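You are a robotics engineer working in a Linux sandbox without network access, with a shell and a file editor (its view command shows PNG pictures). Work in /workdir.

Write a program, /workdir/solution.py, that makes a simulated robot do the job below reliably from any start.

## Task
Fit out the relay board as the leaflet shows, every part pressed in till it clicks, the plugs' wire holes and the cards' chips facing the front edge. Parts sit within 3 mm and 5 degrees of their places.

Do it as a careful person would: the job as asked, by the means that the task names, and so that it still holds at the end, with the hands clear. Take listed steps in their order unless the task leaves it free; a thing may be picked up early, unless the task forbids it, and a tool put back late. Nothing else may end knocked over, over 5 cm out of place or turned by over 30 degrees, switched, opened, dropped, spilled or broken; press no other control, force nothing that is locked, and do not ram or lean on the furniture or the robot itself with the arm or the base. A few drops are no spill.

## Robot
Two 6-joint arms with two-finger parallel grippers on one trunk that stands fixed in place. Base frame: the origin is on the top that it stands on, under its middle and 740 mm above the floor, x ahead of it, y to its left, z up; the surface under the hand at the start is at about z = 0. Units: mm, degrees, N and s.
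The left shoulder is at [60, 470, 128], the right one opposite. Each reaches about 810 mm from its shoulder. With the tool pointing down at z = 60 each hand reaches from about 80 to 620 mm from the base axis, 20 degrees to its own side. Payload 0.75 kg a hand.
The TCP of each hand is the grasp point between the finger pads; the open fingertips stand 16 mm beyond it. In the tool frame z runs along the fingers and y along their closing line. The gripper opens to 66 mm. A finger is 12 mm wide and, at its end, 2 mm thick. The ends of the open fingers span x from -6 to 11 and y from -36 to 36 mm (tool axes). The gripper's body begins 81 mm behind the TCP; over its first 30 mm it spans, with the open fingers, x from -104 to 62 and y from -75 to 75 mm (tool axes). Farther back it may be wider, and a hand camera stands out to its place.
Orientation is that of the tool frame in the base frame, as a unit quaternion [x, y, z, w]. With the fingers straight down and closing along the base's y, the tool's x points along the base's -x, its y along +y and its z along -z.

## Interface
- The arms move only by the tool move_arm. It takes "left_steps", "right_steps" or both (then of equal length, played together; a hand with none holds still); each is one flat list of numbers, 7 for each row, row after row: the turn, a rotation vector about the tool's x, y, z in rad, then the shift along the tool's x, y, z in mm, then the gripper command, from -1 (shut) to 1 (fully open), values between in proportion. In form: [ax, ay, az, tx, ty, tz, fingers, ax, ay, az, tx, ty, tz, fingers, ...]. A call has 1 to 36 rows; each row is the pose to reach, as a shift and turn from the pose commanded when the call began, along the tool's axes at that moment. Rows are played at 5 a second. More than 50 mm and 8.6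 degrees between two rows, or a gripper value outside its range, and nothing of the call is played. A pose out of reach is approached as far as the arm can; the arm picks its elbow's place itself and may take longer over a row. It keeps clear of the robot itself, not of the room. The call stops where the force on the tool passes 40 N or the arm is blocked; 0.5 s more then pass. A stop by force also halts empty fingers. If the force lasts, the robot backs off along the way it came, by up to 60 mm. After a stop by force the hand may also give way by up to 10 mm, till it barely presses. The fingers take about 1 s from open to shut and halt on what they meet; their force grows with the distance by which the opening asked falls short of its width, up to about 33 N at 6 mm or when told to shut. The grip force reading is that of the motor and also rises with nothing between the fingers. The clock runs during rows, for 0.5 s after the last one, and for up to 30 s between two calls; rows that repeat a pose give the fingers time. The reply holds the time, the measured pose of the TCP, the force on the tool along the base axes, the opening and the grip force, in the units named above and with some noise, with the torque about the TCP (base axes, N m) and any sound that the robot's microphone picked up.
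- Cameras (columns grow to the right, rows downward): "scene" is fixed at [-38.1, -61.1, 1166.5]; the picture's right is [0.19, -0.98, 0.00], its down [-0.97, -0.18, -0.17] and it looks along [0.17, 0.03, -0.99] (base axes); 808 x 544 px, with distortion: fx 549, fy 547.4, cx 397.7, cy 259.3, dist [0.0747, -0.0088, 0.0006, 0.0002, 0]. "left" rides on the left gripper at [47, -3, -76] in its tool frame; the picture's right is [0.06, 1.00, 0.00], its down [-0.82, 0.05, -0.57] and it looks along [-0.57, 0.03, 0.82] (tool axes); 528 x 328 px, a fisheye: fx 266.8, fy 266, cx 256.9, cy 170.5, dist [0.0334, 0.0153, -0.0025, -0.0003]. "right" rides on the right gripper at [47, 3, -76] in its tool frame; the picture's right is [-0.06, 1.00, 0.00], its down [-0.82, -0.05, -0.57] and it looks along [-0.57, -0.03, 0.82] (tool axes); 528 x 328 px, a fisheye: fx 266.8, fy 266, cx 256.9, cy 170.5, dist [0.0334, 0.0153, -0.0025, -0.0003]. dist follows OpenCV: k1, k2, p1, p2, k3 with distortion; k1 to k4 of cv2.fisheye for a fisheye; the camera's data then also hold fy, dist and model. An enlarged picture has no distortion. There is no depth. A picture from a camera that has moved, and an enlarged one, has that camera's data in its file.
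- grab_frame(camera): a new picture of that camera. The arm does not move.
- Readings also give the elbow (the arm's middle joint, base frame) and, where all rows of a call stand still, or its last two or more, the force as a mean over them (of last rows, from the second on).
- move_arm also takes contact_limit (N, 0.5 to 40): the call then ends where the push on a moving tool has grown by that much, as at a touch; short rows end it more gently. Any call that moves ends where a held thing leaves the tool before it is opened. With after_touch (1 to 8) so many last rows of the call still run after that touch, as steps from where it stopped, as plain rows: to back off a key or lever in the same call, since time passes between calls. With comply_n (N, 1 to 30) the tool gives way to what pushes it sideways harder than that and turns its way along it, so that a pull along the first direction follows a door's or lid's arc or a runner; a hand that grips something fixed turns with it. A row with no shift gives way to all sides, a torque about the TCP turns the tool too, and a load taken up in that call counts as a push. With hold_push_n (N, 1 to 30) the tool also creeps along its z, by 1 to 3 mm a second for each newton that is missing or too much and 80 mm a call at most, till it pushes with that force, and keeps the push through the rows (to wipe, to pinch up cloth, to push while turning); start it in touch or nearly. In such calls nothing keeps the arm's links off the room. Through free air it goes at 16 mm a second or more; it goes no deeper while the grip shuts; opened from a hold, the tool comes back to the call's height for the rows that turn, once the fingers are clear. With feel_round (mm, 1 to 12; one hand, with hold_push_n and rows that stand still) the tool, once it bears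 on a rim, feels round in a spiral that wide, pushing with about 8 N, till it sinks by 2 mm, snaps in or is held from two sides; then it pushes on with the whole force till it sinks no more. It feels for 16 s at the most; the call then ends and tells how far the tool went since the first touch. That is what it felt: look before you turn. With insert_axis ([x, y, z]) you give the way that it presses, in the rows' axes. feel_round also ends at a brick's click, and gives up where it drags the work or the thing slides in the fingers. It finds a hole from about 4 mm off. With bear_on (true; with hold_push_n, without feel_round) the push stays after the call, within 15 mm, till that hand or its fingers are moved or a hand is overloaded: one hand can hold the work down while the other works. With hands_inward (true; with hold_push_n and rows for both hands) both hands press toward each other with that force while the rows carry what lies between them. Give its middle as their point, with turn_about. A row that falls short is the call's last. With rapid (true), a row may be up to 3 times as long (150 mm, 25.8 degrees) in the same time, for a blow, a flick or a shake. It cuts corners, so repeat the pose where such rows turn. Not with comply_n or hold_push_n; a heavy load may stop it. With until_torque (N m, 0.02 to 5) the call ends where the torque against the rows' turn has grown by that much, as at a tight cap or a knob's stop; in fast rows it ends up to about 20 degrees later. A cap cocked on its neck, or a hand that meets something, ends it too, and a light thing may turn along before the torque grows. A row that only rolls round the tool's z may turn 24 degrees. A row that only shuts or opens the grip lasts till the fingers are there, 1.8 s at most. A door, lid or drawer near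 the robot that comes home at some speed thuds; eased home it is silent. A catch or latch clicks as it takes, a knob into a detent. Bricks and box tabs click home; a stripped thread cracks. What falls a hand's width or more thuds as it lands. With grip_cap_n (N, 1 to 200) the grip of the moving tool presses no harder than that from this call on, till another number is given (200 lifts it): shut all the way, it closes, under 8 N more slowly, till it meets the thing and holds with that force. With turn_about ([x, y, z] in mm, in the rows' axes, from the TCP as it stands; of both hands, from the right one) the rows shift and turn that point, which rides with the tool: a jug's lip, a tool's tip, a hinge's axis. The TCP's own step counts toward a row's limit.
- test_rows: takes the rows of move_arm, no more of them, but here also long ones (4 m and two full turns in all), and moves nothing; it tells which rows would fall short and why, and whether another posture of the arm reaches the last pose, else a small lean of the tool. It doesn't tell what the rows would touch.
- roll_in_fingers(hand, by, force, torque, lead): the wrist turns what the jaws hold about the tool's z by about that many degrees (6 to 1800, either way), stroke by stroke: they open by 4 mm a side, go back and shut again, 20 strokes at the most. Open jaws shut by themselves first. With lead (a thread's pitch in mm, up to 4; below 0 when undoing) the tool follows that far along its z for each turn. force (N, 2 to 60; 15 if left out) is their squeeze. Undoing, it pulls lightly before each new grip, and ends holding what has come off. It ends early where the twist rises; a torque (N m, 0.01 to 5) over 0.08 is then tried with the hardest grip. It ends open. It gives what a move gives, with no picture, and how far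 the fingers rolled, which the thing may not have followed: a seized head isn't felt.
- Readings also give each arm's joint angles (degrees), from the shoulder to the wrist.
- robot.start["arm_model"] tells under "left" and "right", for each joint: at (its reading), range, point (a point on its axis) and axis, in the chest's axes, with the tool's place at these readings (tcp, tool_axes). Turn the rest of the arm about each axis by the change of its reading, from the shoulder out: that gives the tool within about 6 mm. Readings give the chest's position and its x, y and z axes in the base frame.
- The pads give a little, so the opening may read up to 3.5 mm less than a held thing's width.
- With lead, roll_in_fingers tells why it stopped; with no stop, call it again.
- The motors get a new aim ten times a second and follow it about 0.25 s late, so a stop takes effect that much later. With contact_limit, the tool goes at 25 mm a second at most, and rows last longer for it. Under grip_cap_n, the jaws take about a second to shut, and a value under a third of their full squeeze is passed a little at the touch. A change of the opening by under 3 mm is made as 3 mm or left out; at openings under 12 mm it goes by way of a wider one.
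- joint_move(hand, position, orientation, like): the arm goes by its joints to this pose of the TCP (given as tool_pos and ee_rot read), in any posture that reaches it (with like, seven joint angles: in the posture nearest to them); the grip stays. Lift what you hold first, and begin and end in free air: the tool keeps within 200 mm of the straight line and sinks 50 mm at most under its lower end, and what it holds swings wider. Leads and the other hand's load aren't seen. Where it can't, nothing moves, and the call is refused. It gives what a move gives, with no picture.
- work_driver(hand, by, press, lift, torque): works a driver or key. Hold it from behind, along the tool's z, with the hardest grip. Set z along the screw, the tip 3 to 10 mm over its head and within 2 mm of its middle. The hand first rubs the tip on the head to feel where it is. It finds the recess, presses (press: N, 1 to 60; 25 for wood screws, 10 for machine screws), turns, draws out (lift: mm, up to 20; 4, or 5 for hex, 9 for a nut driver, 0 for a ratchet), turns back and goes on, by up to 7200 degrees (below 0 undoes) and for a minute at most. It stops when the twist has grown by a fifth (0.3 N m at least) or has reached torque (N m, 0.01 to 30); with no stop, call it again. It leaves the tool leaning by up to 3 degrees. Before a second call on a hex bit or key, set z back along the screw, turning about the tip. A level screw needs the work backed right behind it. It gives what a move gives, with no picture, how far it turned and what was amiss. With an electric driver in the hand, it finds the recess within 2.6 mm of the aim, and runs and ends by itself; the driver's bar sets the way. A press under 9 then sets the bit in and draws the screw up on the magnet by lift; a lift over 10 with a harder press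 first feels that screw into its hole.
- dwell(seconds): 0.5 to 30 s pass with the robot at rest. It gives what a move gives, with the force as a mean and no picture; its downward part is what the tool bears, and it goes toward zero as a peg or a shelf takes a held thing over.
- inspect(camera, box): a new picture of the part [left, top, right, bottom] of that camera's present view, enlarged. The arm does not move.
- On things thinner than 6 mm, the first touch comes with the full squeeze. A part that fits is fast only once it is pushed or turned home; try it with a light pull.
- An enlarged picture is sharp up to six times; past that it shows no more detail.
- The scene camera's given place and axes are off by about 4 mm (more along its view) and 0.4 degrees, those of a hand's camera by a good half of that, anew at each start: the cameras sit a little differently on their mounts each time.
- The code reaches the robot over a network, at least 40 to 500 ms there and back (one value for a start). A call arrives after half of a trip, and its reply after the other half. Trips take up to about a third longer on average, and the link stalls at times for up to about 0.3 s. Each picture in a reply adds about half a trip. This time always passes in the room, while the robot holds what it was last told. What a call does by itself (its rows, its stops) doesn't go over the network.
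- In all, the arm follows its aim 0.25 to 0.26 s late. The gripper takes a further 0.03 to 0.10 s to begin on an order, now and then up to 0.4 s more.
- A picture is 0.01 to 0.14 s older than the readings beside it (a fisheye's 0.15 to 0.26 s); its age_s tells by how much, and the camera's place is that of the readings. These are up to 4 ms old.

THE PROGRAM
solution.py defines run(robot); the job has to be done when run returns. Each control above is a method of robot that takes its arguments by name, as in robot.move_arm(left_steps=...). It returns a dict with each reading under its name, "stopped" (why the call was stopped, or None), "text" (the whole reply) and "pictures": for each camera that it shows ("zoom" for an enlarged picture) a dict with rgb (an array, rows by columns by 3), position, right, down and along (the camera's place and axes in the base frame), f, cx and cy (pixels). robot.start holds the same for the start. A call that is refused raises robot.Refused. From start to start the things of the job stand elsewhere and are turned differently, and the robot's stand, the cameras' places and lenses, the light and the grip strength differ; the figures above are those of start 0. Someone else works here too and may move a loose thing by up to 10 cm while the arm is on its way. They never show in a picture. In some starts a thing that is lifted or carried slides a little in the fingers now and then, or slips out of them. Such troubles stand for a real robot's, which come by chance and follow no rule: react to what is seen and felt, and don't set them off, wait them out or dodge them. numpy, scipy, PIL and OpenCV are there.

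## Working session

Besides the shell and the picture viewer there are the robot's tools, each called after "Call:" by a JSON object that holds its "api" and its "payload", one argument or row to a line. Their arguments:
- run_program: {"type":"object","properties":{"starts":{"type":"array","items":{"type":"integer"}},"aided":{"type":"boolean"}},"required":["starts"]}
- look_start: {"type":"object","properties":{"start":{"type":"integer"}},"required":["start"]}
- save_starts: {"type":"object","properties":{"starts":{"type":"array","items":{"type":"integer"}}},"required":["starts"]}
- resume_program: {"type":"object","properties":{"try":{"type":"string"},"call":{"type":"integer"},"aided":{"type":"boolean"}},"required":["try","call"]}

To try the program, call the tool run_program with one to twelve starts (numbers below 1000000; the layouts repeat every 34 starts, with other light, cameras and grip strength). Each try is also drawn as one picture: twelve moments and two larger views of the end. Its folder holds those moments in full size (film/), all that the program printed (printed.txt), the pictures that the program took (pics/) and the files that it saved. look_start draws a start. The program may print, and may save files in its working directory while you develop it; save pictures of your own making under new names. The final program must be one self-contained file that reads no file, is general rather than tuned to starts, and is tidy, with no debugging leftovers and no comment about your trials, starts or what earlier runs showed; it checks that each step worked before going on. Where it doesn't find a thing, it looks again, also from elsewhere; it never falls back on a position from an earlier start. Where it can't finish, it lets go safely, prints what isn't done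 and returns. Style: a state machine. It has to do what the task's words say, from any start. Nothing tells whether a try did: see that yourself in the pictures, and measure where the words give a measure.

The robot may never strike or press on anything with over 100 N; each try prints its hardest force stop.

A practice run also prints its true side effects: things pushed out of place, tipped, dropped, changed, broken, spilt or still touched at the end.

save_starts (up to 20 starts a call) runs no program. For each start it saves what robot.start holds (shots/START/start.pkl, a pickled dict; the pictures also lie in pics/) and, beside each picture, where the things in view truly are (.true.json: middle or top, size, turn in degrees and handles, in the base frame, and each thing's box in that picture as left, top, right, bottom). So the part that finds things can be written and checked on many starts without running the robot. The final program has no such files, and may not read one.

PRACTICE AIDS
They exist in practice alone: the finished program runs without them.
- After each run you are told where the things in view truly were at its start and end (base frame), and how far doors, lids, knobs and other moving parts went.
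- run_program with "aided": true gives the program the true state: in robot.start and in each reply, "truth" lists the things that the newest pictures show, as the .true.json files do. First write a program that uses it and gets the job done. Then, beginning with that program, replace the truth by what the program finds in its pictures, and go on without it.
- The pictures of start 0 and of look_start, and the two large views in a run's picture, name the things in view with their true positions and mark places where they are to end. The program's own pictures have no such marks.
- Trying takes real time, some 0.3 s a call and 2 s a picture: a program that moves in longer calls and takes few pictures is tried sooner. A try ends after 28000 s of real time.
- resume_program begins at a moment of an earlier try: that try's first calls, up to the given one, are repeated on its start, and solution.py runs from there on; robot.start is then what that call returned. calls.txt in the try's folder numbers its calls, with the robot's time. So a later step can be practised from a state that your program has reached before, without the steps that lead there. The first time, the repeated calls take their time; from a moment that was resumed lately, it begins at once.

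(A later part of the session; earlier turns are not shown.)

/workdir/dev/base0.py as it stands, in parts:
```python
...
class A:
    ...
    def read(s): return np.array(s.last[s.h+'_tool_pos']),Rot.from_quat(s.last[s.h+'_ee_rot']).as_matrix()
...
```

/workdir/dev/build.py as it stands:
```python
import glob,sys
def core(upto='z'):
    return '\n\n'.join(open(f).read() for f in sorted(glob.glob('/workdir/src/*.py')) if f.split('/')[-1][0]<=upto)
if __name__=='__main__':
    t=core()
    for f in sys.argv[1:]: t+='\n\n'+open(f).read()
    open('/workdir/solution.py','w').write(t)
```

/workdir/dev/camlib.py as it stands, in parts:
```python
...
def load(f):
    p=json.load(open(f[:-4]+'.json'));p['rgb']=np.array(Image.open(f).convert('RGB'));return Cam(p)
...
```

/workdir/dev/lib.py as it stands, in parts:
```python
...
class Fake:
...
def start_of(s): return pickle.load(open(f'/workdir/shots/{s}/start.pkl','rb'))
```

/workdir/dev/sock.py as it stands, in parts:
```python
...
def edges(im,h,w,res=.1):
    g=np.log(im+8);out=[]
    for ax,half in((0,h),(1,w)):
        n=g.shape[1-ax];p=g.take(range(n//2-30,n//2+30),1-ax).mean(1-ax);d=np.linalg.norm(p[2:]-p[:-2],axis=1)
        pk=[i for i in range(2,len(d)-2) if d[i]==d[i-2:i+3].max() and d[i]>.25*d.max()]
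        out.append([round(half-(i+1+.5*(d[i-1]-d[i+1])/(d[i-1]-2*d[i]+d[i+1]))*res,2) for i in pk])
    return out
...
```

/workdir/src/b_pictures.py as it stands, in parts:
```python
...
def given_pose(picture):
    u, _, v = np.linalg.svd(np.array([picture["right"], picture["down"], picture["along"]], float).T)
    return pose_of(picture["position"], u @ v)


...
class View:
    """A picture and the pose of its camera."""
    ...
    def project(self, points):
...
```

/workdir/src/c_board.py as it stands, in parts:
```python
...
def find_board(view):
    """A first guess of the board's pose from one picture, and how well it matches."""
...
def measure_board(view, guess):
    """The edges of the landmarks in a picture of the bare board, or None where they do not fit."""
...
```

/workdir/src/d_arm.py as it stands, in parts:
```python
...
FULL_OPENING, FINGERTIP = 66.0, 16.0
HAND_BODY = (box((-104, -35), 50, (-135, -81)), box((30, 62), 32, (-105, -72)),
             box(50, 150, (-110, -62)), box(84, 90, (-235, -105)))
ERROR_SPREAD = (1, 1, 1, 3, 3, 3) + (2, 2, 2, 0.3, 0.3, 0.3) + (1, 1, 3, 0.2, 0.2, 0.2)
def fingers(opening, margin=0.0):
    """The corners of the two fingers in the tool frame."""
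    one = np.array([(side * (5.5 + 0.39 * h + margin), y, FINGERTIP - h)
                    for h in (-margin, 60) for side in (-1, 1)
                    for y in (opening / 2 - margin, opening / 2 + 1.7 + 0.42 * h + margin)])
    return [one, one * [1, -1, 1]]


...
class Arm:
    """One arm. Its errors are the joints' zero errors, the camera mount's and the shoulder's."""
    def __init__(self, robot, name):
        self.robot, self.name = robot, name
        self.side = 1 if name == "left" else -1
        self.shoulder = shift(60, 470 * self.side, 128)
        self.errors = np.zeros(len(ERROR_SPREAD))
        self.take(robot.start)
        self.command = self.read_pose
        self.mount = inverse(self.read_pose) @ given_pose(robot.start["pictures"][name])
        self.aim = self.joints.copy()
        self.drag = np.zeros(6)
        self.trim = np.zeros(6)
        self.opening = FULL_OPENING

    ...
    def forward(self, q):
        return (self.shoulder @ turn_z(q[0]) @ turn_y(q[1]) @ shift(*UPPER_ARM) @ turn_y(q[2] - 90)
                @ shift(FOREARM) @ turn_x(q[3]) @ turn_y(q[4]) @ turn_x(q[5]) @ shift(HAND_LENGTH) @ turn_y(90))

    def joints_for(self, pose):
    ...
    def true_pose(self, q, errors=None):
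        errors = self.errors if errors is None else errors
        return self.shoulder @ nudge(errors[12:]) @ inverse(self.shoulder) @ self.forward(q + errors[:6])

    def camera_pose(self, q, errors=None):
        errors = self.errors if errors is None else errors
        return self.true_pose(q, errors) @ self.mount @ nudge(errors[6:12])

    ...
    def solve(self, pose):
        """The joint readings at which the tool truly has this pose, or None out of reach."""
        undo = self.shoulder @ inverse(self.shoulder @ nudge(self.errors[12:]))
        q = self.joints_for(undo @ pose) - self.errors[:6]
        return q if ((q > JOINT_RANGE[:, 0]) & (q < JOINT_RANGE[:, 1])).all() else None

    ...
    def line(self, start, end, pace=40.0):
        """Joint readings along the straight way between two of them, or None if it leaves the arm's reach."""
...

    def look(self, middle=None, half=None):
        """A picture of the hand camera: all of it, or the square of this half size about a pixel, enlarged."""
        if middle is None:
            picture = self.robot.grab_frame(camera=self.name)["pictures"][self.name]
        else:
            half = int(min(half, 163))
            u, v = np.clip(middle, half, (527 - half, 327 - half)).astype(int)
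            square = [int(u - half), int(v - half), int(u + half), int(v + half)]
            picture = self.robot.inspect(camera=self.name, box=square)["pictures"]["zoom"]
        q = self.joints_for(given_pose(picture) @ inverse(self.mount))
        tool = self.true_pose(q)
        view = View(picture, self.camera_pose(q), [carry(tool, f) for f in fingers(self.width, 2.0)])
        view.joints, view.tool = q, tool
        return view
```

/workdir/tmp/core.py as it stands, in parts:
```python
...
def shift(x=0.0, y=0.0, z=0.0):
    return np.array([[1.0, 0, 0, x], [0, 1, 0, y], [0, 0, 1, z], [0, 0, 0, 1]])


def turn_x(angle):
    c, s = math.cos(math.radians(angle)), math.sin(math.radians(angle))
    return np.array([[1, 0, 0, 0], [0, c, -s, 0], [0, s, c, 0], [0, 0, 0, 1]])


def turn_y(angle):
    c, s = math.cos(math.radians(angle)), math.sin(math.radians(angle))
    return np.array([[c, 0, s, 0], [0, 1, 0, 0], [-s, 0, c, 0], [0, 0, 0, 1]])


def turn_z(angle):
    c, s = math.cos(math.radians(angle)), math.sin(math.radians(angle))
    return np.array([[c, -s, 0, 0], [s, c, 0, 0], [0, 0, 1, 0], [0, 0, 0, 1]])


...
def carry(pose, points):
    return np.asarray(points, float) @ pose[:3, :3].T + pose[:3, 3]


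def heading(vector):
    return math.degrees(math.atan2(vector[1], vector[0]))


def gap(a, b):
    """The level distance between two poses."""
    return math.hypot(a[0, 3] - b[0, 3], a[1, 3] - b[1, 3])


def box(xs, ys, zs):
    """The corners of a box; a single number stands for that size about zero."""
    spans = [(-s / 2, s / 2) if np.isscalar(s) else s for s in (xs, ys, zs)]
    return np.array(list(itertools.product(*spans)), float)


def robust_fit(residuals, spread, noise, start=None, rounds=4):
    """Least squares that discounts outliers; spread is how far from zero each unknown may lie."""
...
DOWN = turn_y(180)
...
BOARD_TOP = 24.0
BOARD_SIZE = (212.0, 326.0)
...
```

```bash
cd /workdir/src; cat > f_room.py <<'E'
# ---------------------------------------------------------------- what stands in the way

def surface_points(corners, spacing):
    low, high = corners.min(0), corners.max(0)
    axes = [np.linspace(a, b, int((b - a) / spacing) + 2) for a, b in zip(low, high)]
    points = np.array(list(itertools.product(*axes)))
    return points[((points == low) | (points == high)).any(1)]


BODY_POINTS = np.vstack([surface_points(corners, 26) for corners in HAND_BODY])


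def finger_points(opening, margin):
    """Points over the two fingers, margin wider than they are."""
    one = np.array([(across * (5.5 + 0.39 * h + margin), opening / 2 + depth * (1.7 + 0.42 * h + margin), FINGERTIP - h)
                    for h in (0, 5, 10, 16, 23, 31, 40, 50, 60, 70) for across in (-1, -0.35, 0.35, 1)
                    for depth in (0, 0.5, 1)])
    return np.vstack([one, one * [1, -1, 1]])


class Room:
    """A map of the height of everything on the table."""
    CELL, XS, YS = 2.0, (-200, 800), (-850, 850)

    def __init__(self, heights=None):
        self.heights = np.zeros((500, 850), np.float32) if heights is None else heights.copy()
        self.wide = None

    def cells(self, points):
        return (points[..., :2] - (self.XS[0], self.YS[0])) / self.CELL

    def add(self, corners):
        """Stands a prism on the table, as wide and as high as these corners."""
        ring = cv2.convexHull(np.rint(self.cells(corners)[:, ::-1] * 8).astype(np.int32))
        mask = cv2.fillConvexPoly(np.zeros(self.heights.shape, np.uint8), ring, 1, shift=3) > 0
        self.heights[mask] = np.maximum(self.heights[mask], corners[:, 2].max())
        self.wide = None

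    def add_column(self, x, y, radius, height):
        angles = np.radians(np.arange(0, 360, 20))
        self.add(np.c_[x + radius * np.cos(angles), y + radius * np.sin(angles), np.full(len(angles), height)])

    def over(self, points, wide=False):
        """How far each point lies above the map; wide counts all within 14 mm of it."""
        if wide and self.wide is None:
            self.wide = cv2.dilate(self.heights, cv2.getStructuringElement(cv2.MORPH_ELLIPSE, (15, 15)))
        rows, columns = np.moveaxis(np.rint(self.cells(points)).astype(int), -1, 0)
        return points[..., 2] - (self.wide if wide else self.heights)[rows.clip(0, 499), columns.clip(0, 849)]

    def free(self, tool, points, air):
        """Whether the hand's body is clear at this pose, and these points of it by that much air."""
        return (self.over(carry(tool, points), air > 5).min() >= air
                and self.over(carry(tool, BODY_POINTS), True).min() >= min(air, 10) + 4)

    def route(self, arm, start, goal, points, air=12):
        """A clear way between two postures, as low as may be, or None."""
        for height, swing in itertools.product((0, 75, 105, 140, 190, 250, 310), (False, True)):
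            stops = [start, arm.raised(start, height), arm.raised(goal, height), goal]
            if stops[1] is None or stops[2] is None:
                continue
            if swing:
                stops.insert(2, arm.raised((stops[1] + stops[2]) / 2, height, reach=(230, 330)))
                if stops[2] is None:
                    continue
            legs = [arm.line(a, b, 25) for a, b in zip(stops, stops[1:]) if a is not b]
            if None in legs:
                continue
            ends = [arm.true_pose(q) for q in (start, goal)]
            poses = (arm.true_pose(q) for leg in legs for q in leg)
            if all(self.free(pose, points, air if min(gap(pose, end) for end in ends) > 12 else -2) for pose in poses):
                legs = [arm.line(a, b) for a, b in zip(stops, stops[1:]) if a is not b]
                if None not in legs:
                    return sum(legs, [])
        return None
E
python - <<'E'
f='/workdir/src/d_arm.py';t=open(f).read()
t=t.replace('''    def look(self,''','''    def raised(self, q, height, reach=(0, 1000)):
        """The posture with the tool at least this high, drawn in or out as far as that needs."""
        pose = self.true_pose(q)
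        outward = (pose - self.shoulder)[:2, 3]
        radius = np.linalg.norm(outward)
        wanted = float(np.clip(radius, *reach))
        if pose[2, 3] >= height and wanted == radius:
            return q
        for change in (0, -10, 10, -25, 25, -50, 50, -90):
            moved = outward * ((wanted + change) / radius - 1)
            found = self.solve(shift(*moved, max(height - pose[2, 3], 0)) @ pose)
            if found is not None:
                return found
        return None

    def look_at(self, corners, border=6):
        """An enlarged picture of these points."""
        self.lens.pose = self.camera_pose(self.joints)
        pixels = self.lens.project(corners)
        return self.look((pixels.min(0) + pixels.max(0)) / 2, max(np.ptp(pixels, axis=0).max() / 2 + border, 44))

    def look(self,''')
t=t.replace('''        self.aim = self.joints.copy()
''','''        self.lens = View(robot.start["pictures"][name], np.eye(4))
        self.aim = self.joints.copy()
''')
t+='''

def facing(point, yaw, tilt, back=0.0):
    """The tool pose that points at a place from back mm away; a tilt below zero lowers the camera's side."""
    return shift(*point) @ turn_z(yaw) @ turn_y(tilt) @ DOWN @ shift(z=-back)


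def calibrate(arms, board, sights):
    """Fits the arms' errors and the board's pose to all the pictures of the board so far."""
    count = len(ERROR_SPREAD)

    def unpack(x):
        return (shift(x[0], x[1], BOARD_TOP) @ turn_z(x[2]),
                {arm: x[3 + i * count:3 + (i + 1) * count] for i, arm in enumerate(arms)})

    def misses(x):
        pose, errors = unpack(x)
        for arm, view, _ in sights:
            view.pose = arm.camera_pose(view.joints, errors[arm])
        return np.concatenate([edges.misses(view, pose) for _, view, edges in sights])

    x = np.r_[board[:2, 3], heading(board[:, 0]), np.concatenate([arm.errors for arm in arms])]
    for noise in (10.0, 1.5):
        x = robust_fit(misses, (1e4, 1e4, 1e3) + ERROR_SPREAD * len(arms), noise, x, 2)
    board, errors = unpack(x)
    for arm in arms:
        arm.errors = errors[arm]
    return board, float(np.median(np.abs(misses(x))))
'''
open(f,'w').write(t)
E
cd ../dev; cat > rec.py <<'E'
# ---- development recorder
import pickle, time, os, traceback
_out=open('rec.pkl','wb');_log=open('log.txt','w');_state=dict(n=0,clock=0,tag='')
def dump(**k): pickle.dump(k,_out);_out.flush()
def note(*a):
    with np.printoptions(precision=2,suppress=True,linewidth=250): print(f"[{_state['n']} {_state['clock']:.0f}]",*a,file=_log,flush=True)
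def _pack(r):
    r=dict(r)
    if r.get('pictures'): r['pictures']={k:dict(p,rgb=cv2.imencode('.png',p['rgb'],[cv2.IMWRITE_PNG_COMPRESSION,1])[1]) for k,p in r['pictures'].items()}
    return r
class Rec:
    def __init__(s,robot): s._r=robot;s.start=robot.start;s.Refused=robot.Refused;dump(kind='start',r=_pack(robot.start))
    def __getattr__(s,name):
        def call(**k):
            _state['n']+=1
            try: r=getattr(s._r,name)(**k)
            except s.Refused as e: note('REFUSED',name,e);dump(kind='refused',name=name,k=k,text=str(e));raise
            _state['clock']=r.get('clock',_state['clock']);_state['truth']=r.get('truth',_state.get('truth'))
            dump(kind='call',name=name,k=k,r=_pack(r),n=_state['n'])
            odd=[l for l in r.get('text','').split('\n') if l and not l.startswith(('clock','left_','right_','chest','left joints','right joints'))]
            if name=='move_arm' and odd: note('TEXT',' | '.join(odd)[:300])
            return r
        return call
_look=Arm.look
def look(s,*a,**k):
    v=_look(s,*a,**k);v.n=_state['n']
    dump(kind='view',h=s.name,pose=v.pose,tool=v.tool,q=v.joints,width=s.width,errors=s.errors,n=v.n,tag=_state['tag']);return v
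Arm.look=look
_play=Arm.play
def play(s,path,*a,**k):
    try: return _play(s,path,*a,**k)
    finally: dump(kind='play',h=s.name,path=np.array(path),cmd=s.joints_for(s.command),q=s.joints,drag=s.drag,trim=s.trim.copy(),pose=s.pose,n=_state['n'],tag=_state['tag'],F=s.reply[s.name+'_contact_force'],M=s.reply[s.name+'_moment'])
Arm.play=play
E
cat > x1.py <<'E'
CAL=((0,0,0,190),(55,5,10,150),(-55,5,-10,150),(0,-25,0,130),(0,25,0,170),(100,10,0,190),(-25,-10,22,230),(25,0,-22,120),(-100,15,0,150))
def fixed_room(board):
    room=Room()
    room.add(carry(board,box(*BOARD_SIZE,(0,26))))
    for k in range(0,260,10): room.add(carry(board,box((112+k*.62,400),620,(0,k+10-24))))
    room.add(box((480,750),(370,720),(0,150)))
    room.add_column(0,0,50,60);room.add_column(0,0,35,900)
    for s in (1,-1): room.add_column(60,470*s,105,30);room.add_column(60,470*s,75,200)
    return room
def run(robot):
    robot=Rec(robot);s=int(os.getcwd().split('start')[-1]);rng=np.random.default_rng(s)
    arms=[Arm(robot,h) for h in ('left','right')];p=robot.start['pictures']['scene']
    board,sc=find_board(View(p,given_pose(p)));room=fixed_room(board)
    room.add(box((0,520),1300,(0,48)))
    def go(a,T,opening=None):
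        q=a.solve(T)
        if q is None or not room.free(T,finger_points(66,2),8):return False
        path=room.route(a,a.aim,q,finger_points(66,2))
        if path is None: note('no route');return False
        try:a.play(path+[q],opening)
        except Stopped as e: note('STOP',e)
        return True
    def park(a): 
        if not go(a,facing((260,480*a.side,230),0,0)):note('no park')
    for a in arms: park(a)
    sights=[]
    for a in arms:
        _state['tag']='cal'
        for yaw,tilt,roll,back in CAL:
            for Y in (30,55,80,105):
                P=carry(board,(-25,Y*a.side,0));T=shift(*P)@turn_z(yaw-30*a.side)@turn_x(roll)@facing((0,0,0),0,tilt,back)@shift(25)
                if go(a,T,66):break
            else: note('skip',yaw,tilt);continue
            v=a.look((257,125),125);guess=board
            if not any(x[0] is a for x in sights):
                guess,sc=find_board(a.look());note('first',sc,guess[:2,3],board[:2,3])
            E=measure_board(v,guess)
            if E is None: note('no board',yaw,tilt);continue
            v.rgb=v.blind=None;sights.append((a,v,E));t=time.process_time();board,res=calibrate(arms,board,sights)
            note(a.name,yaw,tilt,Y,len(E.points),f'{res:.2f} {time.process_time()-t:.2f}',board[:2,3],a.errors)
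        room=fixed_room(board);room.add(box((0,520),1300,(0,48)))
        _state['tag']='survey'
        for x,y,yaw,tilt in ((120,150,0,10),(260,200,0,10),(370,230,0,0),(370,480,0,0),(260,480,0,10),(170,640,0,10),(130,260,90,10),(130,60,180,10)):
            if go(a,facing((x,y*a.side,0),yaw*a.side,tilt,250),0):a.look()
            else:note('no survey',x,y)
        _state['tag']='around'
        for P,yaw,tilt,back in (((200,220,200),-135,-45,0),((250,250,150),135,-20,0),((300,330,130),-45,-25,0)):
            if go(a,facing((P[0],P[1]*a.side,P[2]),yaw*a.side,tilt,back),66):a.look()
            else:note('no around',P)
        park(a)
    print(s,'res',res,len(sights),board[:2,3],heading(board[:,0]))
    dump(kind='board',board=board)
    for a in arms:
        T=[t for t in robot.start['truth'] if t['centre'][1]*a.side>=0]
        T.sort(key=lambda t:heading(np.array(t['centre'])-a.shoulder[:3,3]))
        for t in T:
            _state['tag']=t['name'];P=np.array(t['centre'])
            for k,tilt in enumerate((0,-22,-45 if rng.random()<.5 else 40)):
                for j in range(12):
                    yaw=rng.uniform(-180,180) if k<2 else t['yaw']+90*rng.integers(4)
                    if go(a,facing(P,yaw,tilt if j<8 else tilt*.5,80+j*3),66):a.look_at(box(50,50,30)+P,2);break
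        _state['tag']='press'
        pts=np.array([t['centre'] for t in robot.start['truth']]);best=None
        for j in range(300):
            P=np.array([rng.uniform(60,420),a.side*rng.uniform(200,620),0]);r=np.linalg.norm((P-a.shoulder[:3,3])[:2])
            if 250<r and np.linalg.norm((pts-P)[:,:2],axis=1).min()>90 and abs(P[1]-board[1,3])>230:best=P;break
        if best is not None and a.side<0 and go(a,facing(P,0,0,90),0):
            a.look();q=a.solve(facing(P,0,0,30));a.play(a.line(a.aim,q)+[q]*4,0)
            try:
                for z in (24,20,18,16,14,12,10,7,4,0,-5,-10,-15,-20):
                    q=a.solve(facing(P,0,0,z));a.play([q]*3);F=a.reply[a.name+'_contact_force'];note('press',z,a.pose[:3,3],F,a.joints_for(a.command)-a.joints)
                    if F[2]>16:break
                for j,d in ((0,2),(0,-2),(3,5),(3,-5),(4,2),(4,-2),(2,1),(2,-1),(1,1),(1,-1)):
                    L=np.eye(6)[j]*d;a.play([q]*4,leads=[L/2,L,L,L]);note('lead',j,d,a.pose[:3,3],a.reply[a.name+'_contact_force'],a.joints_for(a.command)-a.joints)
            except Stopped as e:note('STOP',e)
            q=a.solve(facing(P,0,0,90));a.play(a.line(a.aim,q))
        park(a)
    note(robot.test_rows(right_steps=[0,0,0,200,470,0,1])['text'])
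    print('cpu',time.process_time(),'clock',_state['clock'])
E
python build.py rec.py x1.py; cat >> lib.py <<'E'
def records(d):
    f=open(f'/workdir/runs/{d}/rec.pkl','rb')
    while True:
        try: yield pickle.load(f)
        except (EOFError,pickle.UnpicklingError): return
def unpack(r):
    r=dict(r)
    if r.get('pictures'): r['pictures']={k:dict(p,rgb=cv2.imdecode(p['rgb'],1)) for k,p in r['pictures'].items()}
    return r
def views(d,want=lambda e:True):
    for e in records(d):
        if e['kind']=='call':last=e
        if e['kind']=='view' and want(e):
            r=unpack(last['r']);p=list(r['pictures'].values())[0]
            v=View(p,e['pose'],[carry(e['tool'],f) for f in fingers(e['width'],2.)])
            v.tool,v.joints,v.tag,v.n,v.h,v.truth,v.width=e['tool'],e['q'],e['tag'],e['n'],e['h'],r.get('truth'),e['width'];yield v
E
python - <<'E'
import sys;sys.path.insert(0,'/workdir/dev')
from lib import *
exec(open('/workdir/dev/x1.py').read())
for s in (0,3,12):
    st=start_of(s);arms=[Arm(Fake(st),h) for h in ('left','right')];p=st['pictures']['scene'];board,sc=find_board(View(p,given_pose(p)));room=fixed_room(board)
    for a in arms:
        print(np.abs(a.forward(a.joints)-a.read_pose).max(),a.joints,st[a.name+'_joint angles'])
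        q=a.solve(facing((260,480*a.side,230),0,0));t=time.time();P=room.route(a,a.aim,q,finger_points(66,2));print(len(P),time.time()-t)
        o=[]
        for yaw,tilt,roll,back in CAL:
            o.append(next((Y for Y in (30,55,80,105) if a.solve(shift(*carry(board,(-25,Y*a.side,0)))@turn_z(yaw-30*a.side)@turn_x(roll)@facing((0,0,0),0,tilt,back)@shift(25)) is not None),None))
        print(o)
E
```

```text
5.684341886080802e-14 [-35.39 -18.93  89.91   0.11 109.66 -35.35] [35.4, -18.9, 0.0, 89.9, -0.1, 109.7, 35.3]
5 0.01026296615600586
[30, 30, 30, 30, 55, 30, 30, 30, 30]
2.842170943040401e-14 [-0.09 -3.77 99.12 -0.11 85.34  0.15] [-0.1, -3.8, 0.0, 99.1, -0.1, 85.4, 0.1]
4 0.003392457962036133
[30, 30, 80, 30, None, 55, 30, 30, 30]
5.684341886080802e-14 [-53.89  26.8   52.15   0.01 102.03 -53.54] [53.9, 26.8, 0.0, 52.1, 0.0, 102.1, 53.5]
11 0.008690118789672852
[80, None, 105, 30, None, 55, 55, 30, 105]
5.684341886080802e-14 [ 51.06  12.77  65.21  -0.01 102.75  50.72] [51.0, 12.9, 0.0, 65.1, 0.0, 102.9, 50.7]
9 0.0043642520904541016
[30, 30, 30, 30, 30, 30, 30, 30, 30]
1.1368683772161603e-13 [ -1.49 -12.71  81.89  -0.02 111.39  -1.5 ] [1.5, -12.7, 0.0, 81.9, 0.0, 111.5, 1.4]
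4 0.005702018737792969
[30, 30, 30, 30, 55, 30, 30, 30, 30]
2.842170943040401e-14 [ 0.12 -3.79 99.12 -0.11 85.47 -0.1 ] [0.1, -3.8, 0.0, 99.2, -0.1, 85.4, -0.1]
4 0.0021448135375976562
[80, 105, None, 30, None, None, 30, 55, 30]
```

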